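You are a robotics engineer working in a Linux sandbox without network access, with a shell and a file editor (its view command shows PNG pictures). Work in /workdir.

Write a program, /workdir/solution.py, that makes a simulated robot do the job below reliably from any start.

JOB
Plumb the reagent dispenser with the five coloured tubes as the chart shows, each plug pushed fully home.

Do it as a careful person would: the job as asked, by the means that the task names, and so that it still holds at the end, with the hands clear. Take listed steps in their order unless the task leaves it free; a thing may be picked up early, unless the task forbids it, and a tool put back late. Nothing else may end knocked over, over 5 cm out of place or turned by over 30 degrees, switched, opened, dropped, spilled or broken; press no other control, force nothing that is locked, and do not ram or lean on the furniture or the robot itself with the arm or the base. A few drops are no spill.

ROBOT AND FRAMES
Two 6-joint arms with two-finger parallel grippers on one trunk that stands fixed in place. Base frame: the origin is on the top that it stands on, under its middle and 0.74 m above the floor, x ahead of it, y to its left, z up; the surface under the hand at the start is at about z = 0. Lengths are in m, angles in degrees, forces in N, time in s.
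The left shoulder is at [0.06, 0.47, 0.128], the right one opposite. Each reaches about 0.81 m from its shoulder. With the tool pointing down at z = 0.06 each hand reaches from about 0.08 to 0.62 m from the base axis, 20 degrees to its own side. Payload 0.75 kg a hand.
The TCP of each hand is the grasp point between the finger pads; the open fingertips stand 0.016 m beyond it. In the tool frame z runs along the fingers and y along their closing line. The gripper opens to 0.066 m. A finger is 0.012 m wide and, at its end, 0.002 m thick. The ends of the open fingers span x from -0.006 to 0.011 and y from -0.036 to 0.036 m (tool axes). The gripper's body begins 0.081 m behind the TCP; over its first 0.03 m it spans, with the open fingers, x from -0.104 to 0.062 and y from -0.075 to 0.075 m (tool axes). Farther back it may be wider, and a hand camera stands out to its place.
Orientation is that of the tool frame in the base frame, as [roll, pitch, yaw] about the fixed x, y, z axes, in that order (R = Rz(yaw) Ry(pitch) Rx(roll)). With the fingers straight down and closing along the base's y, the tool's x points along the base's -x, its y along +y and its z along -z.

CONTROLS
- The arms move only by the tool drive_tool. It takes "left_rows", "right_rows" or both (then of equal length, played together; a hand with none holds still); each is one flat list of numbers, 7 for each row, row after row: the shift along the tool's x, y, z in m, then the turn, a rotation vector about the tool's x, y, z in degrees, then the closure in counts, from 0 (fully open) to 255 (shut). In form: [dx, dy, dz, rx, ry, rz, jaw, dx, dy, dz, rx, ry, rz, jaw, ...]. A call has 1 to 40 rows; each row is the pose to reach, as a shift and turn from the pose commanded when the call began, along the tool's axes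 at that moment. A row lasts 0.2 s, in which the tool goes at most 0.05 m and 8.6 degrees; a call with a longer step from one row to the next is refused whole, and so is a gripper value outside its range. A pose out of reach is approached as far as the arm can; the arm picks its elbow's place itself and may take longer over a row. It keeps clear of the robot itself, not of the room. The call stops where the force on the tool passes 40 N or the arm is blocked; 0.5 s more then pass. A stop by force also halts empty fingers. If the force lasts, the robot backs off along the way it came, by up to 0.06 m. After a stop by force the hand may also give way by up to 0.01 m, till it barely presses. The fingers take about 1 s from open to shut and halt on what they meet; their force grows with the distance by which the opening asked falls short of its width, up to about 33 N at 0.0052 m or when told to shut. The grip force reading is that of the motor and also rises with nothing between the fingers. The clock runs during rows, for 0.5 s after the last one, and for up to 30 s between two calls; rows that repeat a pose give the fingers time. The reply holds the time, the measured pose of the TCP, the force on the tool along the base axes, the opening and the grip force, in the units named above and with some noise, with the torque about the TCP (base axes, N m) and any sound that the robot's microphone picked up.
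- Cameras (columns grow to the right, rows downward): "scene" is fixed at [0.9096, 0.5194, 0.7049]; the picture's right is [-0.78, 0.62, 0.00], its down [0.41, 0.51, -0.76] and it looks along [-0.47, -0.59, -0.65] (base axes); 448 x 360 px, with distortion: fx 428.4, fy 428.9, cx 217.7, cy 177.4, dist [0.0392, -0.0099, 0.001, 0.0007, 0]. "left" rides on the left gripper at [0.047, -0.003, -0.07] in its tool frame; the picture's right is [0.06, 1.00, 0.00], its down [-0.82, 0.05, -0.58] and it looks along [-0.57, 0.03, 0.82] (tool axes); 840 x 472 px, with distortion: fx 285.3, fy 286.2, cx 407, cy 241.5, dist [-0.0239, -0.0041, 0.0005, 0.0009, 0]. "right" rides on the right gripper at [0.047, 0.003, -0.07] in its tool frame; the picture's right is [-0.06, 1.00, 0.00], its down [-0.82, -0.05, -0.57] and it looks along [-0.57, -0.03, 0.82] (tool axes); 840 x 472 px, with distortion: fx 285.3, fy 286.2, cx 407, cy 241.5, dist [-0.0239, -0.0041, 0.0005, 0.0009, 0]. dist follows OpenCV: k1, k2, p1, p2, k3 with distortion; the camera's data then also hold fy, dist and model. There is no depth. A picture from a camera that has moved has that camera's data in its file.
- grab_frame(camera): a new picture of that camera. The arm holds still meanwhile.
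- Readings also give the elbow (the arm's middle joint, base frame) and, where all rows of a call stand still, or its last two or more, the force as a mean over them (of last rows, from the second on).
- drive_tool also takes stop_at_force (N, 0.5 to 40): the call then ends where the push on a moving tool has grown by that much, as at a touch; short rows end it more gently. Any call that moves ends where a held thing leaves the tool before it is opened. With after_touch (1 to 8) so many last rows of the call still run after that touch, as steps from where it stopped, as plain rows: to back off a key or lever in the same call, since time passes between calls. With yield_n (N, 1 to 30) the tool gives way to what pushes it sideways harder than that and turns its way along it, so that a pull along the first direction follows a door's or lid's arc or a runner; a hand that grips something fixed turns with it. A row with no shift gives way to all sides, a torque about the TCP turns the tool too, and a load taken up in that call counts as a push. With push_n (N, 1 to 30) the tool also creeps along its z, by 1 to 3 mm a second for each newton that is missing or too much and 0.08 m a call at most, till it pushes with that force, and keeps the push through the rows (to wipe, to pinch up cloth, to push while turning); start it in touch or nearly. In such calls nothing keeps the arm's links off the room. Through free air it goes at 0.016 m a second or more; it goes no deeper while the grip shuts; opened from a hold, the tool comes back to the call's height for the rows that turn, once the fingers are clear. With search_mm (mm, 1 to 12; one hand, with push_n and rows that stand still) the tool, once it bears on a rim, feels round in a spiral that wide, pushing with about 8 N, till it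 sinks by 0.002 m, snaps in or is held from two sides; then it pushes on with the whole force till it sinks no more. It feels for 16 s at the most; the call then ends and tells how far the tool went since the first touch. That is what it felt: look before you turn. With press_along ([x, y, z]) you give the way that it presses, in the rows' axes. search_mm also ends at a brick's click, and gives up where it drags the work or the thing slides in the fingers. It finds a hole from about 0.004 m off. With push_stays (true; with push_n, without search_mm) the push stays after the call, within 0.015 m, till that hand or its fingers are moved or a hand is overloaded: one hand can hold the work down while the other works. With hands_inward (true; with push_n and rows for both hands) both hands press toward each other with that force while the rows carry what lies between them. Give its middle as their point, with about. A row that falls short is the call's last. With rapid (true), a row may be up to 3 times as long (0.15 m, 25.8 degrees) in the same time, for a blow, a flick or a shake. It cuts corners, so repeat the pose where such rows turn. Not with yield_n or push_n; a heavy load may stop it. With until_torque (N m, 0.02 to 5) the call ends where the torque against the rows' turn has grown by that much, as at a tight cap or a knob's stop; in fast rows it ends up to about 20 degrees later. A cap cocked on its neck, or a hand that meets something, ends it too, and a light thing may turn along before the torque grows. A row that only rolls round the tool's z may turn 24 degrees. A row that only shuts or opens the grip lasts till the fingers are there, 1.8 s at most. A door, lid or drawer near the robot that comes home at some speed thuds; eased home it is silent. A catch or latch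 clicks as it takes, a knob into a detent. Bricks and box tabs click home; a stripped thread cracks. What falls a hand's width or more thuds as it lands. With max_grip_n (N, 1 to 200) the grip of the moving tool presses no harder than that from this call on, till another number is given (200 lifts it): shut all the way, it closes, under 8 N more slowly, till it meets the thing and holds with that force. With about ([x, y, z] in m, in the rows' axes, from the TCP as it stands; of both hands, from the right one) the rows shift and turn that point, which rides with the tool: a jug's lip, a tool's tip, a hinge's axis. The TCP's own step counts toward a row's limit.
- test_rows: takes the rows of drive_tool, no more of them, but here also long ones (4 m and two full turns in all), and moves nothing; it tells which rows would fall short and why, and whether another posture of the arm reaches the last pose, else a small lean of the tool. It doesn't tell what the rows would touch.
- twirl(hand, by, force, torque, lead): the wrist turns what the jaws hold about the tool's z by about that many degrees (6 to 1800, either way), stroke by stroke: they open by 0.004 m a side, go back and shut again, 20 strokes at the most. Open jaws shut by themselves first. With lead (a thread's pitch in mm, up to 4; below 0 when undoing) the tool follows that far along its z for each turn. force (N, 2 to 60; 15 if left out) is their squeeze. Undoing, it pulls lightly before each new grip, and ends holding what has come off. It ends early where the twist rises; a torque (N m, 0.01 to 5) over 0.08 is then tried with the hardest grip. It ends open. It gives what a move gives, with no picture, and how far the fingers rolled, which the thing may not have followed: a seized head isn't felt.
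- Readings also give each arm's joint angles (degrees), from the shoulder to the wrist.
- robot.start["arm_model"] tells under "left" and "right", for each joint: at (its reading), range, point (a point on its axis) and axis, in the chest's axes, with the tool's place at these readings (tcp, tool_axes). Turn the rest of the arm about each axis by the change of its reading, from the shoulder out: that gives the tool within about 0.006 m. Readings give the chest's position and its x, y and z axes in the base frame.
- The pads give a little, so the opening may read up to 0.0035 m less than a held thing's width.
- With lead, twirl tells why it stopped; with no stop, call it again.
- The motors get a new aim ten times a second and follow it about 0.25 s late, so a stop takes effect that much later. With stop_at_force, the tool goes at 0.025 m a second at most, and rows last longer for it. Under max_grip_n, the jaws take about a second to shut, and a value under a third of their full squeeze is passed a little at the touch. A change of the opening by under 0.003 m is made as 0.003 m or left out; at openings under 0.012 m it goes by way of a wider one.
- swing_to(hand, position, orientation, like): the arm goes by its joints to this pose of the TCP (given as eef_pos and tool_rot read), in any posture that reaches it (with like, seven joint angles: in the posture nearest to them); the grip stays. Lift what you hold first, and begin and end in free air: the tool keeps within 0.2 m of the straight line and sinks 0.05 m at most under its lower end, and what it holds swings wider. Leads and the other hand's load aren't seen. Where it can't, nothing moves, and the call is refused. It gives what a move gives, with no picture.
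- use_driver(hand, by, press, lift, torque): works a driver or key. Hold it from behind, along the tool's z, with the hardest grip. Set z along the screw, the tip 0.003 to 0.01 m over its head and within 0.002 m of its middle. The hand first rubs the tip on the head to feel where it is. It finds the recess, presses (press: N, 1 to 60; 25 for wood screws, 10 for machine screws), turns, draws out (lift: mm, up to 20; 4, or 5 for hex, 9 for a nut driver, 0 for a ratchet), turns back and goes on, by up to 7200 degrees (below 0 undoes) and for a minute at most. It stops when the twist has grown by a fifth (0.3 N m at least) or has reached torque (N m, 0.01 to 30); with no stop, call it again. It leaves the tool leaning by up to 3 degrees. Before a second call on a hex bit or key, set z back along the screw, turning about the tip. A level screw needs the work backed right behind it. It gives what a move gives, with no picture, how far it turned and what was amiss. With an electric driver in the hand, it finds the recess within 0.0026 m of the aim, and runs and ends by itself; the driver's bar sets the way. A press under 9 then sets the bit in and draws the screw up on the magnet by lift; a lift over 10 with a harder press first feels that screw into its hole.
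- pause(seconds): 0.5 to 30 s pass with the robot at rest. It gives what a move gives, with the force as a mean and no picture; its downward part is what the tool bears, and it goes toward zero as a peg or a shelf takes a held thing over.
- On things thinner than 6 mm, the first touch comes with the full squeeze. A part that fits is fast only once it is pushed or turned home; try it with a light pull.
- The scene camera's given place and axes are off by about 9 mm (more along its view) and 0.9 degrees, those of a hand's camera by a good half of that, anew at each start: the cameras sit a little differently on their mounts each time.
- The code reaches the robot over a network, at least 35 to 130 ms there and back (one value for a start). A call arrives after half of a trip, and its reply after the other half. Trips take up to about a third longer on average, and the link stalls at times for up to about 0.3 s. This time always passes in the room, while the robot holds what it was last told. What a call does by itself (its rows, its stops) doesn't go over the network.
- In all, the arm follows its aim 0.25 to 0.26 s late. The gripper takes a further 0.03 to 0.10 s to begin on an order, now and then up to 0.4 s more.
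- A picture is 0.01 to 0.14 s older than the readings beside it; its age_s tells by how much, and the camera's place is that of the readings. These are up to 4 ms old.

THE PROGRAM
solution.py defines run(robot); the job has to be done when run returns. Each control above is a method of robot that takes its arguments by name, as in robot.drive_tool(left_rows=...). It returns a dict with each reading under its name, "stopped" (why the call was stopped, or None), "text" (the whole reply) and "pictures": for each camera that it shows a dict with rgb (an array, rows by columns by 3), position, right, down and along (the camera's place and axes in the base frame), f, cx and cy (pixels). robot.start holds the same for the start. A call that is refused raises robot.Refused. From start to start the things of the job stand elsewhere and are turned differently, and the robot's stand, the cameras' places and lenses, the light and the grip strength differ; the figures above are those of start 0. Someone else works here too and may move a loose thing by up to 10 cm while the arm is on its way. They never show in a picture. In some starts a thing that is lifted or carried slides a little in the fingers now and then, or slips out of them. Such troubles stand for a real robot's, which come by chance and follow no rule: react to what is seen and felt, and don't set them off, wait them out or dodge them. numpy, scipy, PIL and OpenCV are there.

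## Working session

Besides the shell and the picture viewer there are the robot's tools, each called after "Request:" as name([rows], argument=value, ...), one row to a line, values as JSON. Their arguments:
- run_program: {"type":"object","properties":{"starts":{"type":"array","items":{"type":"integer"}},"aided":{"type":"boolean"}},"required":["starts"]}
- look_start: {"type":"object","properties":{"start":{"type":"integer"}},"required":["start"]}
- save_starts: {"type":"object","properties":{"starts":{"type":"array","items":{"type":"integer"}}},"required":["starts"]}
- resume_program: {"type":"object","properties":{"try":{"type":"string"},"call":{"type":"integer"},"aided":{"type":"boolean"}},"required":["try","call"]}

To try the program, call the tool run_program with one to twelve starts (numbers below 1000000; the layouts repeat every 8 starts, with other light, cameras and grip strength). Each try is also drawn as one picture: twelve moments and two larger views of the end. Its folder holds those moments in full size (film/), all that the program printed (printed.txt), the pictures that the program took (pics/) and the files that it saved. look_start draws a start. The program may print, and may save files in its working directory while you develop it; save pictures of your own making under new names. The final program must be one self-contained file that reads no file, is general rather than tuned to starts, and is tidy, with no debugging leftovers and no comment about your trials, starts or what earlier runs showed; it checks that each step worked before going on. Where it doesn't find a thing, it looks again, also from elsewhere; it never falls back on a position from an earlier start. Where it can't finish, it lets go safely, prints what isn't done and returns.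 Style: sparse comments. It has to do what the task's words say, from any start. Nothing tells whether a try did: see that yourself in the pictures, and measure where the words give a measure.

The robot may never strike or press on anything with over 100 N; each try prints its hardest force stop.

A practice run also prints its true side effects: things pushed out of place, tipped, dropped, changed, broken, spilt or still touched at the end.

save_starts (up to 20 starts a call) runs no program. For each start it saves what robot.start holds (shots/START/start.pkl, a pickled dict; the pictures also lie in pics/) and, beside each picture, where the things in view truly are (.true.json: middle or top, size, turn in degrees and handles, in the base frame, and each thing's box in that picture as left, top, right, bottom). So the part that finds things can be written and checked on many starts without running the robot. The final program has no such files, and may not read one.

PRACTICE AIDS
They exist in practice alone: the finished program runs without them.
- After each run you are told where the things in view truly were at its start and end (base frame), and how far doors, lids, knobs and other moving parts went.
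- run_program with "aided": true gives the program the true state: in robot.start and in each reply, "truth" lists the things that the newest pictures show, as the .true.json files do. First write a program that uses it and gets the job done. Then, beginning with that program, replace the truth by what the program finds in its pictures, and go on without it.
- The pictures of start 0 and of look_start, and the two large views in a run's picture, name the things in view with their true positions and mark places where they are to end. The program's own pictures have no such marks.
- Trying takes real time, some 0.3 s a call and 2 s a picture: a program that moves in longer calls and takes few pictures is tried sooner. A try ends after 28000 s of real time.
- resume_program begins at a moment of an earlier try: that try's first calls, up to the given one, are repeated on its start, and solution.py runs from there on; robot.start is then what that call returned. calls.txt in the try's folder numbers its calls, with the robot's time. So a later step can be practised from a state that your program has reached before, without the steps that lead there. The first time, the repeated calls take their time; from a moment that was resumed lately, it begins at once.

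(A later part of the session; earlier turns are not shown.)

```bash
cd /workdir; cat src/p3_vision.py
```

```text
# ---------------------------------------------------------------- pictures

HUES = {"red": (2, 10), "orange": (24, 10), "yellow": (46, 11), "green": (134, 28), "blue": (222, 8), "pump": (208, 10)}
WHITE, CHROMA, SHADE = "white", "chroma", "shade"


class View:
    """One picture with its camera; `mask` is true where the robot's own fingers are in the way."""

    def __init__(self, picture):
        self.pose = Pose(picture["position"], orthonormal(np.array([picture[k] for k in ("right", "down", "along")]).T))
        self.focal = np.array([picture["f"], picture.get("fy", picture["f"])], float)
        self.centre = np.array([picture["cx"], picture["cy"]], float)
        self.dist = np.array(picture.get("dist", np.zeros(5)), float)
        rgb = cv2.GaussianBlur(np.asarray(picture["rgb"], np.float32), (0, 0), 0.6)
        pixels = rgb[::4, ::4].reshape(-1, 3)
        value = pixels.mean(1)
        grey = (value > 70) & (pixels.max(1) < 250) & (np.ptp(pixels, axis=1) < 0.25 * value)
        if grey.sum() > 200:
            rgb /= np.median(pixels[grey] / value[grey, None], 0)
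        self.rgb = rgb / max(np.percentile(value, 90), 120)
        self.mask = np.zeros(rgb.shape[:2], bool)
        self.layers = {}

    def at(self, pose):
        other = copy.copy(self)
        other.pose = pose
        return other

    def layer(self, name):
        if name not in self.layers:
            r, g, b = cv2.split(self.rgb)
            if name == WHITE:
                made = np.minimum(np.minimum(r, g), b)
            elif name == CHROMA:
                made = np.maximum(np.maximum(r, g), b) - self.layer(WHITE)
            elif name == SHADE:
                made = 0.7 * np.log(np.maximum(np.maximum(r, g), b) + 0.1)
            elif name.endswith("tint"):
                made = self.rgb @ (1.5 * np.sqrt(2 / 3) * np.cos(np.radians(HUES[name.split()[0]][0] - np.array([0, 120, 240]))))
            elif name == "hsv":
                made = cv2.cvtColor(self.rgb, cv2.COLOR_RGB2HSV)
            else:
                hue, width = HUES[name]
                h, _, v = cv2.split(self.layer("hsv"))
                made = np.clip(2 * (1.25 - np.abs(wrap(h - hue)) / width), 0, 1) * self.layer(CHROMA) / (v + 0.08)
                made = np.clip(made / (0.4 if name == "pump" else 0.55), 0, 1.3)
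            self.layers[name] = made.astype(np.float32)
        return self.layers[name]

    def depth(self, points):
        return self.pose.into(points)[..., 2]

    def project(self, points):
        """Pixels of the points; far outside the picture for those behind or beside the camera."""
        p = self.pose.into(points)
        xy = p[..., :2] / np.maximum(p[..., 2:], 1e-4)
        x, y = xy[..., 0], xy[..., 1]
        k1, k2, p1, p2, k3 = self.dist
        r = np.minimum(x * x + y * y, 4.0)
        radial = 1 + r * (k1 + r * (k2 + r * k3))
        near = r < 4
        uv = np.stack([x * radial + near * (2 * p1 * x * y + p2 * (r + 2 * x * x)),
                       y * radial + near * (p1 * (r + 2 * y * y) + 2 * p2 * x * y)], -1)
        return np.where(p[..., 2:] > 1e-3, uv * self.focal + self.centre, -1e4).clip(-1e4, 1e4)

    def rays(self, uv):
        uv = np.asarray(uv, float)
        matrix = np.array([[self.focal[0], 0, self.centre[0]], [0, self.focal[1], self.centre[1]], [0, 0, 1]])
        xy = cv2.undistortPoints(uv.reshape(-1, 1, 2), matrix, self.dist).reshape(uv.shape)
        return unit(np.concatenate([xy, np.ones(xy.shape[:-1] + (1,))], -1)) @ self.pose.R.T

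    def on_level(self, uv, z):
        rays = self.rays(uv)
        return self.pose.p + rays * (z - self.pose.p[2]) / np.minimum(rays[..., 2:], -1e-3)

    def shows(self, uv, margin=2):
        height, width = self.mask.shape
        u, v = np.round(uv[..., 0]).astype(int), np.round(uv[..., 1]).astype(int)
        inside = (u >= margin) & (u < width - margin) & (v >= margin) & (v < height - margin)
        return inside & ~self.mask[v.clip(0, height - 1), u.clip(0, width - 1)]

    def pixel_rates(self, points, normals, pivot):
        """How far the points move along their picture normals, per shift and turn about the pivot."""
        p = self.pose.into(points)
        n = normals * self.focal / p[:, 2:]
        pull = np.c_[n, -np.sum(n * p[:, :2], 1) / p[:, 2]] @ self.pose.R.T
        return np.c_[pull, np.cross(points - pivot, pull)]


def sample(image, uv):
    flat = np.asarray(uv, np.float32).reshape(-1, 2)
    values = ndimage.map_coordinates(image, flat.T[::-1], order=1, mode="nearest")
    return values.reshape(np.shape(uv)[:-1])


class Edges:
    """Points on model outlines; `sign` tells whether the picture's `layer` rises (1), falls (-1) or does either (0) toward `inside`."""

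    def __init__(self, points, tangents, inside, layer, sign, weight=1.0):
        self.points, self.tangents, self.layer, self.sign, self.weight = points, tangents, layer, sign, weight
        self.inside = np.broadcast_to(inside, points.shape)

    def only(self, keep):
        return Edges(self.points[keep], self.tangents[keep], self.inside[keep], self.layer, self.sign, self.weight)

    def placed(self, frame):
        return Edges(frame.out(self.points), self.tangents @ frame.R.T, frame.out(self.inside), self.layer, self.sign, self.weight)

    def measure(self, view, reach):
        """Points, outward picture normals, pixel offsets of the nearest good edge, and weights (0 where none)."""
        uv = view.project(self.points)
        along = unit(view.project(self.points + 1e-4 * self.tangents) - uv)
        normal = np.c_[along[:, 1], -along[:, 0]]
        inward = view.project(self.points + 1e-4 * unit(self.inside - self.points)) - uv
        normal *= np.where(np.sum(normal * inward, 1) > 0, -1, 1)[:, None]
        keep = view.shows(uv, 3) & view.shows(uv + 3 * normal) & view.shows(uv - 3 * normal)
        points, uv, along, normal = self.points[keep], uv[keep], along[keep], normal[keep]
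        if not len(points):
            return points, normal, np.zeros(0), np.zeros(0)
        steps = np.arange(-np.ceil(reach) - 2, np.ceil(reach) + 2.1, 0.5)
        line = uv[:, None] + steps[:, None] * normal[:, None]
        profile = sum(sample(view.layer(self.layer), line + t * along[:, None]) for t in (-1, 0, 1)) / 3
        slope, steps = profile[:, :-4] - profile[:, 4:], steps[2:-2]
        slope = self.sign * slope if self.sign else np.abs(slope)
        peak = (slope[:, 1:-1] >= slope[:, :-2]) & (slope[:, 1:-1] > slope[:, 2:])
        score = peak * slope[:, 1:-1].clip(0, 0.3) * np.exp(-0.5 * (steps[1:-1] / reach) ** 2)
        best, row = score.argmax(1) + 1, np.arange(len(points))
        before, top, after = (slope[row, best + k] for k in (-1, 0, 1))
        offset = steps[best] + 0.25 * ((before - after) / np.minimum(before - 2 * top + after, -1e-6)).clip(-1, 1)
        weight = (score.max(1) > 0) * np.clip((top - 0.035) / 0.12, 0, 1)
        return points, normal, offset, weight * self.weight


def circle(centre, radius, count):
    out = level(np.arange(count) * 360 / count)
    return np.asarray(centre) + radius * out, np.cross(UP, out), out


def post_outline(post, eye, count, whole_top=False):
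    top, tangents, out = circle(np.r_[post.xy, post.z[1]], post.radius, count)
    bottom = top - UP * np.ptp(post.z)
    facing = np.sum(out * (eye - top), 1) > 0
    use_top = whole_top | (facing != (eye[2] > post.z[1]))
    use_bottom = facing != (eye[2] < post.z[0])
    middle = np.r_[post.xy, post.z.mean()]
    points, directions = [top[use_top], bottom[use_bottom]], [tangents[use_top], tangents[use_bottom]]
    inside = [np.tile(np.r_[post.xy, post.z[1]] if whole_top else middle, (use_top.sum(), 1)), np.tile(middle, (use_bottom.sum(), 1))]
    away = eye - middle
    if norm(away[:2]) > 2 * post.radius and abs(away[2]) < 1.5 * norm(away[:2]):
        spread = np.degrees(np.arccos(post.radius / norm(away[:2])))
        sides = middle + post.radius * level(heading(away) + np.array([-spread, spread]))
        sides = (sides[:, None] + np.ptp(post.z) * np.array([-0.25, 0, 0.25])[:, None] * UP).reshape(-1, 3)
        points, directions, inside = points + [sides], directions + [np.tile(UP, (6, 1))], inside + [np.tile(middle, (6, 1))]
    return np.vstack(points), np.vstack(directions), np.vstack(inside)


def box_outline(box, eye, spacing, lowest=0.012):
    ends = np.array([box.lo, box.hi])
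    facing = np.array([eye < box.lo, eye > box.hi])
    points, tangents = [np.zeros((0, 3))], [np.zeros((0, 3))]
    for k, a, b in itertools.product(range(3), (0, 1), (0, 1)):
        i, j = (k + 1) % 3, (k + 2) % 3
        if facing[a, i] != facing[b, j]:
            line = np.zeros((max(int((box.hi[k] - box.lo[k]) / spacing), 2), 3))
            line[:, k] = np.linspace(box.lo[k] + 0.004, box.hi[k] - 0.004, len(line))
            line[:, i], line[:, j] = ends[a, i], ends[b, j]
            points.append(line[line[:, 2] > lowest])
            tangents.append(np.tile(np.eye(3)[k], (len(points[-1]), 1)))
    return np.vstack(points), np.vstack(tangents), ends.mean(0)


def dispenser_edges(eye, plugged=(), screens=()):
    """The outlines that an eye at this place in the dispenser's frame should see."""
    groups = [Edges(*box_outline(block, eye, 0.005), WHITE, -1, 0.5) for block in (VALVE, PUMP)]
    groups += [Edges(*post_outline(cap, eye, 28), CHROMA, 1, 0.4) for cap in CAPS]
    for name, collar in zip(PORTS, COLLARS):
        top = np.r_[collar.xy, collar.z[1]]
        groups.append(Edges(*post_outline(collar, eye, 24, whole_top=name != "nozzle"), WHITE, 1))
        if name not in plugged and eye[2] > top[2] + 0.1 * norm(eye - top):
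            groups.append(Edges(*circle(top, BORE_RADIUS, 12)[:2], top, WHITE, -1))
    screens = DISPENSER[1:] + list(screens) + [Post((0, PORTS[port][0]), BODY_RADIUS, PORTS[port][1] + np.array([0, 0.025])) for port in plugged]
    return [g.only(~hidden_by(screens, eye, g.points)) for g in merged(groups)]


def merged(groups):
    kinds = {}
    for g in groups:
        kinds.setdefault((g.layer, g.sign, g.weight), []).append(g)
    return [Edges(*(np.vstack([getattr(g, k) for g in same]) for k in ("points", "tangents", "inside")), *kind)
            for kind, same in kinds.items()]


class Fit:
    """A fitted frame with its information matrix and the share of its outline that was found."""

    def __init__(self, frame, info, found, share):
        self.frame, self.info, self.found, self.share = frame, info, found, share


def fit_frame(views, outline, frame, pivot, prior, reaches, start=None):
    """Moves `frame` till its outline lies on the pictures' edges.

    `prior` is the information on a shift and a turn about `pivot` from `frame`; the search begins at `start`.
    """
    first = Pose(pivot).inverse() @ frame
    x = np.zeros(6) if start is None else Pose(pivot).step_to(start @ first.inverse())
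    for reach in reaches:
        now = Pose(pivot).nudged(x) @ first
        rates, offsets, weights = [np.zeros((0, 6))], [np.zeros(0)], [np.zeros(0)]
        for view in views:
            for group in merged(outline(now.into(view.pose.p))):
                points, normals, offset, weight = group.placed(now).measure(view, reach)
                rates.append(view.pixel_rates(points, normals, pivot + x[:3]))
                offsets.append(offset)
                weights.append(weight)
        rates, offsets, weights = np.vstack(rates), np.concatenate(offsets), np.concatenate(weights)
        step = np.zeros(6)
        for scale in (reach, reach / 2, reach / 3, reach / 3):
            w = weights / (1 + ((offsets - rates @ step) / scale) ** 2) ** 2
            info = rates.T * w @ rates
            step = np.linalg.solve(info + prior, rates.T * w @ offsets - prior @ x)
        x = np.r_[x[:3] + step[:3], turn_vector(turn(step[3:]) @ turn(x[3:]))]
    found = int(np.sum((weights > 0.1) & (np.abs(offsets - rates @ step) < 1.0)))
    return Fit(Pose(pivot).nudged(x) @ first, info, found, found / max(len(offsets), 1))


def spread(metres, degrees):
    return np.diag(np.r_[np.broadcast_to(metres, 3), np.radians(np.broadcast_to(degrees, 3))] ** -2.0)


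def dispenser_marks():
    """Surface points of the dispenser by what they look like."""
    marks = {colour: circle(np.r_[cap.xy, cap.z[1]], 0.016, 10)[0] for colour, cap in zip(("red", "yellow", "blue"), CAPS)}
    marks["collar"] = np.vstack([circle((0, y, z), 0.0065, 4)[0] for y, z in PORTS.values()])
    for name, block in (("dark", VALVE), ("pump", PUMP)):
        g = grid(x=(-0.023, -0.015), y=np.linspace(block.lo[1] + 0.006, block.hi[1] - 0.006, 6))
        top = np.c_[g["x"], g["y"], np.full(len(g["x"]), block.hi[2])]
        ys = np.array([y for y, _ in PORTS.values() if block.lo[1] < y < block.hi[1]])
        between = [(0, y, block.hi[2]) for y in np.r_[ys - 0.016, ys + 0.016]]
        front = [(block.hi[0], y, 0.012) for y in g["y"][:6]]
        marks[name] = np.vstack([top, between, front])
    return marks


def mark_map(view, name, blur):
    """How much each pixel speaks for a mark of this kind within about `blur` pixels."""
    key = (name, blur)
    if key not in view.layers:
        white, chroma = view.layer(WHITE), view.layer(CHROMA)
        if name.endswith("ink"):
            made = np.max([view.layer(colour) for colour in COLOURS if name in ("ink", f"{colour} ink")], 0).clip(0, 1)
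            made = made * np.clip((cv2.blur(white, (25, 25)) - 0.2) / 0.15, 0, 1)
            made = cv2.dilate(made, np.ones((int(1.5 * blur) | 1,) * 2)) + 0.3
        elif name == "collar":
            made = np.clip((white - 0.4) / 0.3, 0, 1)
        elif name == "dark":
            made = np.clip((0.55 - white - 2 * chroma) / 0.15, 0, 1)
        else:
            made = view.layer(name).clip(0, 1)
        view.layers[key] = cv2.GaussianBlur(made, (0, 0), blur / 2 if name.endswith("ink") else blur) - 0.35
    return view.layers[key]


def mark_score(view, pixels, blur):
    """How well the marks match at these pixels (name: array of trials x marks x 2); unseen marks count as neutral."""
    total = 0
    for name, uv in pixels.items():
        image = mark_map(view, name, blur)
        u, v = (np.round(uv[..., k]).astype(int).clip(0, image.shape[1 - k] - 1) for k in (0, 1))
        total = total + np.sum(view.shows(uv) * image[v, u], -1)
    return total


def seen_marks(eye):
    return {name: points[~hidden_by(DISPENSER, eye, points)] for name, points in dispenser_marks().items()}


def search_frame(views, marks, start, stages):
    """The upright frame near `start` whose marks match the pictures best, and its score."""
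    centre, score = np.array([*start.p[:2], heading(start.R[:, 0])]), 0
    for metres, steps, degrees, turns, blur in stages:
        g = grid(x=np.linspace(-metres, metres, steps), y=np.linspace(-metres, metres, steps), yaw=np.linspace(-degrees, degrees, turns))
        trials = centre + np.c_[g["x"], g["y"], g["yaw"]]
        shifts, back = trials[:, None] * [1, 1, 0], np.swapaxes(rz(trials[:, 2]), 1, 2)
        score = sum(mark_score(view, {k: view.project(shifts + p @ back) for k, p in marks(view.pose.p - centre * [1, 1, 0]).items()}, blur)
                    for view in views)
        centre = trials[np.argmax(score)]
    return Pose(centre * [1, 1, 0], rz(centre[2])), score.max()


def find_dispenser(view):
    return search_frame([view], seen_marks, Pose((0.3, 0, 0)), ((0.3, 41, 36, 19, 4), (0.016, 9, 5, 11, 1.5)))


def on_chart(across, up):
    g = grid(across=across, up=up)
    return CHART_FACE.out(np.c_[0 * g["up"], g["across"], g["up"]])


def chart_marks(_):
    marks = {f"{colour} ink": on_chart(KEY_ACROSS + np.array([-0.011, 0, 0.011]), [up]) for colour, up in zip(COLOURS, KEY_UP)}
    marks["ink"] = on_chart(DOTS_ACROSS, [DOTS_UP, DOTS_UP + 0.012])
    return marks


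def find_chart(views, start, metres):
    """The chart's frame, searched for within so many metres of `start`, and its score."""
    stages = ((metres, int(metres / 0.006) | 1, 36, 13, 4), (0.018, 10, 8, 9, 2.5), (0.005, 6, 2, 5, 1))
    return search_frame(views, chart_marks, start, stages)


def read_chart(views, frame):
    """The two ports of each colour, from the dots over the ports' names; None unless all dots are legible."""
    dots = frame.out(on_chart(DOTS_ACROSS, DOTS_UP + np.array([-0.002, 0.002, 0.01, 0.018]))).reshape(len(PORTS), -1, 3)
    votes = np.zeros((len(PORTS), len(COLOURS)))
    for view in views:
        uv = view.project(dots)
        vivid = view.shows(uv) * ~hidden_by(DISPENSER, view.pose.p, dots) * np.clip(sample(view.layer(CHROMA), uv) / 0.1 - 1.5, 0, 1)
        votes += np.array([np.mean(vivid * sample(view.layer(colour), uv), 1) for colour in COLOURS]).T
    wanted = {colour: [port for port, vote in zip(PORTS, votes) if vote[k] > 0.12 + 0.6 * vote.sum()] for k, colour in enumerate(COLOURS)}
    return wanted if all(len(ports) == 2 for ports in wanted.values()) else None


def sight_dispenser(view, metres, degrees, plugged=()):
    """The camera's pose as the dispenser shows it, given how far off the view's own pose may be."""
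    eye, start = view.pose.p, Pose()
    if degrees > 1.2:
        marks = seen_marks(eye)
        for reach, blur in ((2 * degrees + np.degrees(metres / 0.2), 4), (1.5, 2)):
            g = grid(a=np.linspace(-reach, reach, 13), b=np.linspace(-reach, reach, 13), c=np.linspace(-1, 1, 5) * min(reach, 5),
                     d=np.linspace(-1, 1, 3) * metres * blur / 4)
            turns = turn(np.radians(np.c_[g["a"], g["b"], g["c"]]) @ view.pose.R.T)
            shifts = g["d"][:, None] * view.pose.R[:, 2]
            pixels = {k: view.project(eye + shifts[:, None] + (start.out(p) - eye) @ np.swapaxes(turns, 1, 2)) for k, p in marks.items()}
            best = np.argmax(mark_score(view, pixels, blur) - 0.01 * (g["a"] ** 2 + g["b"] ** 2 + g["c"] ** 2))
            start = Pose(eye + shifts[best], turns[best]) @ start.shifted(-eye)
    fit = fit_frame([view], lambda e: dispenser_edges(e, plugged), Pose(), eye, spread(metres, degrees), (8, 6, 4, 3, 2, 2), start)
    return Fit(fit.frame.inverse() @ view.pose, fit.info, fit.found, fit.share)


def sight_port(view, port, plugged, screens):
    """The camera's pose as a nearby port and its surroundings show it."""
    def outline(radius):
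        return lambda eye: [g.only(norm(g.points - mouth(port)) < radius) for g in dispenser_edges(eye, plugged, screens)]

    rough = fit_frame([view], outline(1.0), Pose(), view.pose.p, spread(0.002, 0.5), (10, 8, 5, 3, 2)).frame
    fit = fit_frame([view], outline(0.028), rough, rough.out(mouth(port)), spread(0.0005, 0.05), (3, 2, 2))
    return Fit(fit.frame.inverse() @ view.pose, fit.info, fit.found, fit.share)


def finger_outline(gap, sign, upper=1.0, lower=1.0):
    """A finger's silhouette for its hand's camera: upper edge, tip and lower edge, as three pairs of points."""
    top, bottom, outside = np.array([[0.00753, 0.00067, 0.0172], [-0.00271, 0.00067, 0.0172], [0.00753, 0.00208, 0.0172]])
    lines = [(outside + upper * np.array([0.00815, 0.01931, -0.0422]), outside), (top, bottom),
             (bottom, bottom + lower * np.array([-0.01517, 0.00416, -0.0422]))]
    return (np.array(lines) + [0, gap / 2, 0]) * [1, sign, 1]


def finger_edges(gap):
    groups = []
    for sign in (-1, 1):
        for a, b in finger_outline(gap, sign):
            points = np.linspace(a, b, int(norm(b - a) / 0.0015) + 4)[2:-2]
            groups.append(Edges(points, np.tile(unit(b - a), (len(points), 1)), (0, sign * (gap / 2 + 0.003), 0), WHITE, -1))
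    return groups


def sight_fingers(views, gap):
    """The camera's pose in the tool's frame, from views that stand at its given one."""
    eye = views[0].pose
    edges = merged(finger_edges(gap))[0]
    inward = 0.0015 * unit(np.cross(edges.tangents, edges.points - eye.p))
    inward *= np.sign(np.sum(inward * (edges.inside - edges.points), 1))[:, None]
    light = cv2.GaussianBlur(np.max([view.layer(WHITE) for view in views], 0).clip(0, 0.5), (0, 0), 2)
    g = grid(x=np.arange(-14, 15, 2), y=np.arange(-14, 15, 2), z=np.arange(-24, 25, 3))
    shifts = 0.001 * np.c_[g["x"], g["y"], g["z"]] @ eye.R.T
    outer, inner = (sample(light, views[0].project(edges.points + s * inward + shifts[:, None])) for s in (-1, 1))
    start = Pose(shifts[np.argmax(np.sum(outer - 1.5 * inner, 1))])
    fit = fit_frame(views, lambda _: finger_edges(gap), Pose(), eye.p, spread(0.008, 0.5), (8, 5, 3, 2, 2), start)
    return Fit(fit.frame.inverse() @ eye, fit.info / len(views), fit.found, fit.share)


def mask_fingers(view, mount, gap, margin):
    mask = np.zeros(view.mask.shape, np.uint8)
    for sign in (-1, 1):
        line = view.at(mount).project(finger_outline(gap, sign, 1.2, 2.0).reshape(-1, 3))
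        far = line[0] + [sign * 1000, -100]
        cv2.fillPoly(mask, [np.round(np.vstack([far, line, [far[0], line[-1, 1]]])).astype(np.int32)], 1)
    view.mask = cv2.dilate(mask, cv2.getStructuringElement(cv2.MORPH_ELLIPSE, (2 * margin + 1,) * 2)) > 0
```

```bash
cd /workdir; cat src/p4_plugs.py src/p5_arm.py
```

```text
# ---------------------------------------------------------------- plugs in pictures

def hexagon(z):
    return BODY_RADIUS * level(30 + 60 * np.arange(6)) + z * UP


def plug_edges(eye, colour, near=False):
    """The outline of a plug for an eye at this place in the plug's frame; from near, its facets and its nose too."""
    ring = hexagon(0)
    following = np.roll(ring, -1, 0)
    facing = unit(ring + following) @ eye > BODY_RADIUS * np.cos(np.pi / 6)
    outline, creases = [], []
    for k in range(6):
        line = (ring[k] + np.linspace(-0.85, 0.85, 12)[:, None] * BODY_HALF * UP, np.tile(UP, (12, 1)))
        if facing[k] or facing[k - 1]:
            (outline if facing[k] != facing[k - 1] else creases).append(line)
        for end in (-1, 1):
            if facing[k] != (end * eye[2] > BODY_HALF):
                outline.append((ring[k] + np.linspace(0.14, 0.86, 5)[:, None] * (following[k] - ring[k]) + end * BODY_HALF * UP,
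                                np.tile(unit(following[k] - ring[k]), (5, 1))))
    hull = Post((0, 0), BODY_RADIUS + 0.0005, (-BODY_HALF - 0.001, BODY_HALF + 0.001))
    tail = Post((0, 0), SLEEVE.radius + 0.0008, (SLEEVE.z[0] - 0.004, SLEEVE.z[1]))
    tube = Post((0, 0), TUBE_RADIUS + 0.001, (SLEEVE.z[0] - 0.01, SLEEVE.z[0] - 0.0005))
    tip = Post((0, 0), NOSE.radius + 0.001, (BODY_HALF + 0.0005, NOSE.z[1]))
    layer = f"{colour} tint" if near else colour

    def against(edges, *parts):
        return edges.only(~hidden_by(parts, eye, eye + 3 * (edges.points - eye)))

    body = against(Edges(*map(np.vstack, zip(*outline or [(np.zeros((0, 3)),) * 2])), np.zeros(3), layer, 1), tail, tip)
    groups = [body.only(~NOSE.hides(eye, body.points)), against(Edges(*post_outline(SLEEVE, eye, 20), layer, 1, 0.5), hull, tube)]
    if near:
        groups.append(against(Edges(*post_outline(NOSE, eye, 20), WHITE, 0, 0.5), hull))
        groups += [Edges(*line, np.zeros(3), SHADE, 0, 0.7) for line in creases]
    return groups


def plug_frame(centre, axis, top=UP):
    """A plug with this axis and with a flat toward `top`; arrays allowed."""
    axis = unit(axis)
    y = unit(np.cross(axis, top) + [0, 1e-9, 0])
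    return Pose(centre, np.stack([np.cross(y, axis), y, axis], -1))


class Plug:
    """`clutter` tells how much of other tubes lies where fingers would close on the plug."""

    def __init__(self, colour, frame, clutter=0.0):
        self.colour, self.frame, self.clutter = colour, frame, clutter

    @property
    def axis(self):
        return self.frame.R[:, 2]

    @property
    def lying(self):
        return self.frame.p[2] < 0.0105 and abs(self.axis[2]) < 0.15


PATCH = np.stack(np.meshgrid(*[np.arange(-24, 25) * 0.001] * 2), -1)


def plug_templates(axes):
    """Weights on PATCH that favour a plug's colour inside its silhouette; the axes are given in the patch's frame."""
    along = unit(axes[:, :2] + 1e-6)[:, None, None]
    flat, deep = norm(axes[:, :2])[:, None, None], axes[:, 2, None, None]
    u, v = np.sum(PATCH * along, -1), np.abs(PATCH[..., 0] * along[..., 1] - PATCH[..., 1] * along[..., 0])

    def part(z, radius, grown=0.0):
        bulge = np.abs(deep) * np.sqrt(np.maximum(radius ** 2 - v * v, 0)) + grown
        return (v < radius + grown) & (u > z[0] * flat - bulge) & (u < z[1] * flat + bulge)

    body, near = (part((-BODY_HALF, BODY_HALF), 0.0075, grown) for grown in (0, 0.004))
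    sleeve, nose = part(SLEEVE.z, SLEEVE.radius) & ~body, part(NOSE.z, NOSE.radius) & (~body | (deep < 0))
    weights = np.select([nose, body, sleeve, near & ~part((-0.03, 0), 0.0045)], [-2.0, 1.0, 2.0, -1.0], 0)
    return (weights / np.abs(weights).sum((1, 2), keepdims=True)).reshape(len(axes), -1).astype(np.float32)


def plug_scores(view, colour, centres, axes, screens=DISPENSER[1:6]):
    """How well a plug matches at each of these nearby centres with each axis, from -1 to 1."""
    ray = unit(centres[0] - view.pose.p)
    right = unit(np.cross(view.pose.R[:, 1], ray))
    basis = np.array([right, np.cross(ray, right), ray])
    points = centres[:, None] + PATCH.reshape(-1, 2) @ basis[:2]
    uv = view.project(points)
    shown = view.shows(uv) & ~hidden_by(screens, view.pose.p, points[0] - 0.02 * ray)
    return (shown * (2 * sample(view.layer(colour), uv).clip(0, 1) - 1)).astype(np.float32) @ plug_templates(axes @ basis.T).T


def blobs(view, colour):
    """Rays through the thick patches of the colour, each with the distance at which it would be a plug."""
    thick = cv2.distanceTransform(((view.layer(colour) > 0.5) & ~view.mask).astype(np.uint8), cv2.DIST_L2, 5)
    thick = cv2.GaussianBlur(thick, (0, 0), 1.5)
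    rows, columns = np.nonzero((thick >= cv2.dilate(thick, np.ones((7, 7)))) & (thick > 2.5))
    uv, radii, keep = np.c_[columns, rows].astype(float), thick[rows, columns], []
    for k in np.argsort(-radii)[:200]:
        if all(norm(uv[k] - uv[j]) > 1.3 * radii[j] for j in keep):
            keep.append(k)
    if not keep:
        return []
    rays = view.rays(uv[keep])
    return list(zip(rays, BODY_FLAT * view.focal[0] / radii[keep] / (rays @ view.pose.R[:, 2]) ** 1.5))


def plug_places(views, colour, possible):
    """Where plugs may be: where a blob's ray meets the table, or the ray of a blob in another view."""
    def fits(distance, expected):
        return 0.55 < distance / expected < 1.6

    rays = [(view.pose.p, ray, far) for view in views for ray, far in blobs(view, colour) if far < 0.9]
    places = [eye + ray * (BODY_FLAT - eye[2]) / ray[2] for eye, ray, far in rays if ray[2] < -0.15 and fits((BODY_FLAT - eye[2]) / ray[2], far)]
    for (a, u, u_far), (b, v, v_far) in itertools.combinations(rays, 2):
        if norm(a - b) > 0.02 and u @ v < 0.99:
            s, t = np.linalg.lstsq(np.c_[u, -v], b - a, rcond=None)[0]
            middle = (a + s * u + b + t * v) / 2
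            if fits(s, u_far) and fits(t, v_far) and norm(a + s * u - middle) < 0.004 and middle[2] > 0.012:
                places.append(middle)
    kept = []
    for place in places:
        if possible(place) and all(norm(place - k) > 0.005 for k in kept):
            kept.append(place)
    return kept


def match_plug(views, colour, place):
    """The best plug near the place, with its score in each view."""
    lying = place[2] < 0.012
    g = grid(yaw=np.arange(0, 360, 10 if lying else 15), dip=(0,) if lying else (-25, 0, 20, 40, 58, 72, 84))
    axes = (rz(g["yaw"]) @ ry(g["dip"]))[..., 0]
    g = grid(x=(0, -2, 2, -4, 4), y=(0, -2, 2, -4, 4), z=(0,) if lying else (0, -3, 3))
    centres = place + 0.001 * np.c_[g["x"], g["y"], g["z"]]
    scores = np.array([plug_scores(view, colour, centres, axes) for view in views])
    i, j = np.unravel_index(np.argmax(scores.sum(0)), scores.shape[1:])
    return plug_frame(centres[i], axes[j]), scores[:, i, j]


def refine_plug(views, colour, frame, metres, degrees, reaches=(5, 4, 3, 2, 2), near=False):
    """Fits a plug's outline; the leeway is given along and about the plug's own axes."""
    axes = np.kron(np.eye(2), frame.R)
    return fit_frame(views, lambda eye: plug_edges(eye, colour, near), frame, frame.p, axes @ spread(metres, degrees) @ axes.T, reaches)


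def refine_any_roll(views, colour, frame, metres, degrees):
    """The better of two close fits: with the hexagon as it is, and turned by half a facet."""
    rough = refine_plug(views, colour, frame, metres, degrees, (8, 6, 4)).frame
    return max((refine_plug(views, colour, rough @ Pose(R=rz(roll)), metres, degrees, (4, 4, 3, 2, 2), True) for roll in (0, 30)),
               key=lambda fit: fit.share)


def clutter(view, colour, frame):
    g = grid(y=np.arange(-18, 19, 1.5), z=np.arange(-12, 13, 2))
    points = frame.out(0.001 * np.c_[np.full(len(g["y"]), -4), g["y"], g["z"]])
    own = Post((0, 0), BODY_RADIUS + 0.002, (-0.02, 0.02), frame).hides(view.pose.p, points)
    uv = view.project(points)
    return sum(np.mean((sample(view.layer(name), uv) > 0.5) & ~(own & (name == colour))) for name in COLOURS)


def find_plugs(views, colour, possible, screens):
    """The plugs of the colour at places that pass the test `possible` and aren't behind the screens, the clearest first."""
    found = []
    for place in plug_places(views, colour, possible):
        seeing = [view for view in views if view.shows(view.project(place), 6) and not hidden_by(screens, view.pose.p, place[None])[0]]
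        if seeing:
            frame, scores = match_plug(seeing, colour, place)
            if scores.max() > 0.5 and np.sum(scores > 0.35) >= (1 if place[2] < 0.012 else 2):
                found.append((scores.sum(), Plug(colour, frame), [view for view, score in zip(seeing, scores) if score > 0.35]))
    plugs = []
    for _, plug, seeing in sorted(found, key=lambda item: -item[0] - 0.1 * item[1].lying):
        eye = seeing[0].pose.p
        if all(norm(np.cross(unit(p.frame.p - eye), plug.frame.p - eye)) > 0.011 for p in plugs):
            leeway = ((0.001, 0.002, 0.002), (8, 3, 3)) if plug.lying else (0.003, (12, 12, 20))
            frame = refine_plug(seeing, colour, plug.frame, *leeway).frame
            plugs.append(Plug(colour, frame, min(clutter(view, colour, frame) for view in seeing)))
    return plugs


def follow_plug(plug, view):
    """The plug as one more picture shows it, or None if it has gone."""
    g = grid(x=np.arange(-12, 13, 2), y=np.arange(-12, 13, 2))
    shifts = 0.001 * np.c_[g["x"], g["y"]] @ (np.eye(3)[:2] if plug.lying else view.pose.R.T[:2])
    centres = plug.frame.p + shifts[np.argsort(norm(shifts))]
    axes = (rz(np.array([0, -10, 10, -20, 20]) * plug.lying) @ plug.frame.R)[..., 2]
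    scores = plug_scores(view, plug.colour, centres, axes)
    i, j = np.unravel_index(np.argmax(scores), scores.shape)
    if scores[i, j] < 0.35:
        return None
    if plug.lying:
        start = plug_frame(centres[i] * [1, 1, 0] + BODY_FLAT * UP, axes[j] * [1, 1, 0])
        return Plug(plug.colour, refine_plug([view], plug.colour, start, (0.0005, 0.003, 0.003), (8, 1, 3), (8, 6, 4, 3, 2)).frame)
    return Plug(plug.colour, refine_any_roll([view], plug.colour, Pose(centres[i], plug.frame.R), 0.005, (4, 4, 20)).frame)


def seat_frame(port, degrees):
    """The frame of a plug that is home in the port, with its x toward this heading."""
    x = level(degrees)
    return plug_frame(mouth(port) + BODY_HALF * UP + 0 * x, 0 * x - UP, x)


def standing_height(view, port, colour):
    """How far the plug in the port is from being home, or None if the picture shows none there."""
    seat = seat_frame(port, heading(view.pose.p - mouth(port)))
    centres = seat.p + 0.001 * np.arange(10)[:, None] * UP
    scores = plug_scores(view, colour, centres, -UP[None])
    fit = refine_any_roll([view], colour, Pose(centres[np.argmax(scores)], seat.R), (0.0003, 0.0003, 0.003), (1, 1, 20))
    return fit.frame.p[2] - seat.p[2] if scores.max() > 0.3 and fit.share > 0.3 else None


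def strands(view, colour):
    """Per pixel: 2 on a thin line of the colour, 1 close to one, 0 where something else of colour may hide one, else -1."""
    key = (colour, "strands")
    if key not in view.layers:
        def grown(mask, size):
            return cv2.dilate(mask.astype(np.uint8), cv2.getStructuringElement(cv2.MORPH_ELLIPSE, (size, size))) > 0

        own = view.layer(colour) > 0.45
        thin = own & ~grown(~grown(~own, 11), 15) & ~view.mask
        view.layers[key] = np.select([thin, grown(thin, 7), grown(view.layer(CHROMA) > 0.25, 5)], [2, 1, 0], -1).astype(np.int8)
    return view.layers[key]


def trace_tube(views, colour, ends, length, screens):
    """Points along a tube between these two ends, on which the pictures agree."""
    def within(points):
        return (norm(points - ends[0]) + norm(points - ends[1]) < length) & (points[..., 2] > 0)

    points = [np.zeros((0, 3))]
    for view in views:
        uv = 3.0 * np.argwhere(strands(view, colour)[::3, ::3] == 2)[:, ::-1]
        if len(uv):
            along = view.pose.p + view.rays(uv)[:, None] * np.arange(0.08, 0.5, 0.004)[:, None]
            points.append(along[within(along)])
    points, votes = np.vstack(points), []
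    for view in views:
        uv = view.project(points)
        u, v = (np.round(uv[:, k]).astype(int).clip(0, view.mask.shape[1 - k] - 1) for k in (0, 1))
        votes.append(view.shows(uv) * strands(view, colour)[v, u].clip(-1, 1))
    votes = np.array(votes)
    keep = np.sum(votes > 0, 0) >= 2
    points, votes = points[keep], votes[:, keep]
    votes *= np.array([~hidden_by(screens, view.pose.p, points) for view in views])
    pro, contra = np.sum(votes > 0, 0), np.sum(votes < 0, 0)
    return np.unique(np.round(points[pro >= 2 + 2 * contra] / 0.005), axis=0) * 0.005


# ---------------------------------------------------------------- the arms

class Trouble(Exception):
    """A step that did not work."""


class Link:
    """Calls the robot; keeps its newest readings and what it has heard."""

    def __init__(self, robot):
        self.robot, self.readings, self.heard = robot, dict(robot.start), ""

    def call(self, name, **arguments):
        try:
            reply = getattr(self.robot, name)(**arguments)
        except self.robot.Refused as refusal:
            raise Trouble(f"{name} was refused: {refusal}") from refusal
        self.readings.update(reply)
        self.heard += "".join(line for line in reply["text"].splitlines() if line.startswith("heard"))
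        return reply

    def picture(self, camera):
        return View(self.call("grab_frame", camera=camera)["pictures"][camera])


def whitener(info, floor):
    return np.linalg.cholesky(np.linalg.inv(np.linalg.inv(info + np.eye(6)) + np.linalg.inv(floor))).T


class Arm:
    """One arm with its camera. Poses are true ones in the dispenser's frame; postures are joint readings."""

    def __init__(self, link, side):
        self.link, self.side = link, side
        self.nominal = self.chain = Chain(link.robot.start, side)
        first = View(link.robot.start["pictures"][side])
        self.given_mount = self.mount = self.nominal.tool(self.q).inverse() @ first.pose
        self.finger_views, self.finger_fit = [first.at(self.mount)], None
        self.first_shoulder, self.sightings, self.errors = self.nominal.shoulder, [], np.zeros(17)
        self.aim, self.bias, self.load, self.jaw, self.held = None, np.zeros(6), 0, 0, None

    def reading(self, name):
        return self.link.readings[f"{self.side}_{name}"]

    @property
    def q(self):
        return self.nominal.solve(Pose(self.reading("eef_pos"), Rotation.from_euler("xyz", self.reading("tool_rot"), degrees=True).as_matrix()))

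    @property
    def gap(self):
        return float(self.reading("width"))

    @property
    def tool(self):
        return self.chain.tool(self.q)

    @property
    def grasp(self):
        """The tool's pose in the frame of the held plug, whose x is taken toward the hand."""
        return plug_frame(self.held.frame.p, self.held.axis, -UP).inverse()

    def tail(self, q):
        """Where the tube is, a little behind the held plug."""
        return (self.chain.tool(q) @ self.held.frame @ Pose(TAIL)).p

    def stand_in(self, frame):
        self.first_shoulder = frame.inverse() @ self.nominal.shoulder
        self.sightings, self.errors = [], np.zeros(17)
        self.chain = self.nominal.changed(self.first_shoulder, np.zeros(6))

    def look(self):
        view = self.link.picture(self.side)
        if len(self.finger_views) < 4 and self.jaw == 0:
            self.finger_views.append(view.at(self.given_mount))
            self.finger_fit = sight_fingers(self.finger_views, self.gap)
            self.mount = self.finger_fit.frame
        view.pose = self.tool @ self.mount
        mask_fingers(view, self.mount, self.gap, 2)
        return view

    def sight(self, view, plugged=()):
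        """Puts the view where the dispenser shows it to be and learns from that; tells whether it could."""
        metres, degrees = ((0.015, 4.0), (0.008, 2.5), (0.005, 1.5), (0.002, 0.5))[min(len(self.sightings), 3)]
        fit = sight_dispenser(view, metres, degrees, plugged)
        if fit.found < 120 or fit.share < 0.5:
            return False
        view.pose = fit.frame
        self.sightings.append((self.q, fit.frame, whitener(fit.info, spread(0.001, 0.15))))
        self.calibrate()
        return True

    def calibrate(self):
        """Fits the shoulder's place, the joints' offsets and the camera's mount to all sightings."""
        postures, poses, weights = zip(*self.sightings)
        seen = Pose([pose.p for pose in poses], [pose.R for pose in poses])
        sigma = np.r_[0.02, 0.02, 0.002, np.radians([0.15, 0.15, 3]), 1, 1, 2.5, 2.5, 2.5]
        fingers = whitener(25 * self.finger_fit.info + spread(0.01, 0.4), spread(0.0003, 0.1))

        def model(x):
            return self.nominal.changed(self.first_shoulder.nudged(x[:6]), np.r_[0, x[6:11]]), self.finger_fit.frame.nudged(x[11:])

        def misfit(x):
            chain, mount = model(x)
            eye = chain.tool(np.array(postures)) @ mount
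            steps = np.c_[seen.p - eye.p, turn_vector(seen.R @ np.swapaxes(eye.R, 1, 2))]
            return np.r_[apply(np.array(weights), steps).ravel(), x[:11] / sigma, fingers @ x[11:]]

        self.errors = least_squares(misfit, self.errors, x_scale=np.r_[sigma, [0.002] * 6], loss="soft_l1", f_scale=2, max_nfev=12).x
        self.chain, self.mount = model(self.errors)

    def anchor(self):
        """Rows count from the commanded pose; where that is unknown, the present one is commanded."""
        if self.aim is None:
            self.aim, self.load = self.q - self.chain.slop(self.q)[0], 0
            pose = self.nominal.tool(self.aim)
            with contextlib.suppress(Trouble):
                self.link.call("swing_to", hand=self.side, position=pose.p.tolist(), like=np.insert(self.aim, 2, 0).tolist(),
                               orientation=Rotation.from_matrix(pose.R).as_euler("xyz", degrees=True).tolist())

    def rows(self, aims):
        steps = self.nominal.tool(self.aim).inverse() @ self.nominal.tool(aims)
        return np.c_[steps.p, np.degrees(turn_vector(steps.R)), np.full(len(aims), self.jaw)].ravel().tolist()

    def aims_for(self, path):
        """Aims that make the soft joints follow the postures."""
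        sag, band = self.chain.slop(path)
        moves = np.diff(np.vstack([self.q, path]), axis=0)
        lead, leads = (self.aim - self.load - self.q + sag[0] + self.bias).clip(-band[0], band[0]), []
        for move, limit in zip(moves, band):
            lead = (lead + 6 * move).clip(-limit, limit)
            leads.append(lead)
        return path - sag - self.bias + np.array(leads)

    def straight(self, pose):
        path = self.chain.solve(self.tool.line_to(pose))
        if self.chain.slack(path).min() < min(self.chain.slack(self.q), 0) - 3:
            raise Trouble("a pose is out of reach")
        return path

    def slide(self, pose, pace=0.02):
        follow([self], self.straight(pose)[:, None], pace)

    def settle(self, pose, tolerance=0.0007, tries=3):
        """Goes straight to the pose and corrects what the joints fall short of."""
        for _ in range(tries):
            self.slide(pose, 0.01)
            if norm(self.tool.p - pose.p) < tolerance:
                break

    def press(self, pose, force):
        """Heads for the pose while the held plug is pushed down with this extra force."""
        self.anchor()
        corners = np.array([self.q, self.chain.solve(pose)])
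        if np.isnan(corners).any():
            raise Trouble("a pose is out of reach")
        path = paced([self], corners[:, None], 0.001, 1.0)[:, 0]
        path = np.vstack([path, path[-1:].repeat(max(3 - len(path), 1), 0)])
        load = self.chain.give(self.q, self.held.frame.p, -force * UP)
        loads = self.load + (load - self.load) * np.minimum(np.arange(1, len(path) + 1) / 3, 1)[:, None]
        aims, self.load = self.aims_for(path) + loads, load
        drive([self], aims[:, None])

    def grip(self, gap):
        self.anchor()
        jaw = int(np.clip(255 * (1 - gap / FULL_GAP), 0, 255))
        if jaw != self.jaw or abs(self.gap - gap) > 0.02:
            self.jaw, self.held = jaw, None
            drive([self], self.aim[None, None])


def drive(arms, aims):
    """Plays the aims (rows x arms x joints). After a stop the commanded poses are unknown."""
    for part in np.array_split(aims, (len(aims) + 39) // 40):
        reply = arms[0].link.call("drive_tool", **{f"{arm.side}_rows": arm.rows(part[:, k]) for k, arm in enumerate(arms)})
        for k, arm in enumerate(arms):
            arm.aim = None if reply["stopped"] else part[-1, k]
        if reply["stopped"]:
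            raise Trouble(f"the arm was stopped: {reply['stopped']}")


def paced(arms, path, pace, degrees=6.5):
    """The path (rows x arms x joints) in rows of at most `pace` metres, without its first one."""
    fine, cost = dense(path, 1.0), 1e-9
    for k, arm in enumerate(arms):
        tools = arm.chain.tool(fine[:, k])
        turns = np.degrees(norm(turn_vector(tools.R[1:] @ np.swapaxes(tools.R[:-1], 1, 2))))
        cost = np.maximum(cost, np.maximum(norm(np.diff(tools.p, axis=0)) / pace, turns / degrees))
    cost = np.r_[0, np.cumsum(cost)]
    marks = np.linspace(0, cost[-1], int(cost[-1]) + 2)[1:]
    return np.apply_along_axis(lambda joint: np.interp(marks, cost, joint), 0, fine)


def follow(arms, path, pace=0.035):
    """Takes the arms through the postures (rows x arms x joints) together."""
    for arm in arms:
        arm.anchor()
    path = paced(arms, np.concatenate([[[arm.q for arm in arms]], path]), pace)
    aims = np.stack([np.vstack([arm.aim, arm.aims_for(path[:, k])]) for k, arm in enumerate(arms)], 1)
    drive(arms, np.concatenate([paced(arms, aims[k:k + 2], 0.048, 8.3) for k in range(len(path))]))
    for k, arm in enumerate(arms):
        arm.bias, arm.load = (arm.bias + 0.3 * (arm.q - path[-1, k])).clip(-0.4, 0.4), 0
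```

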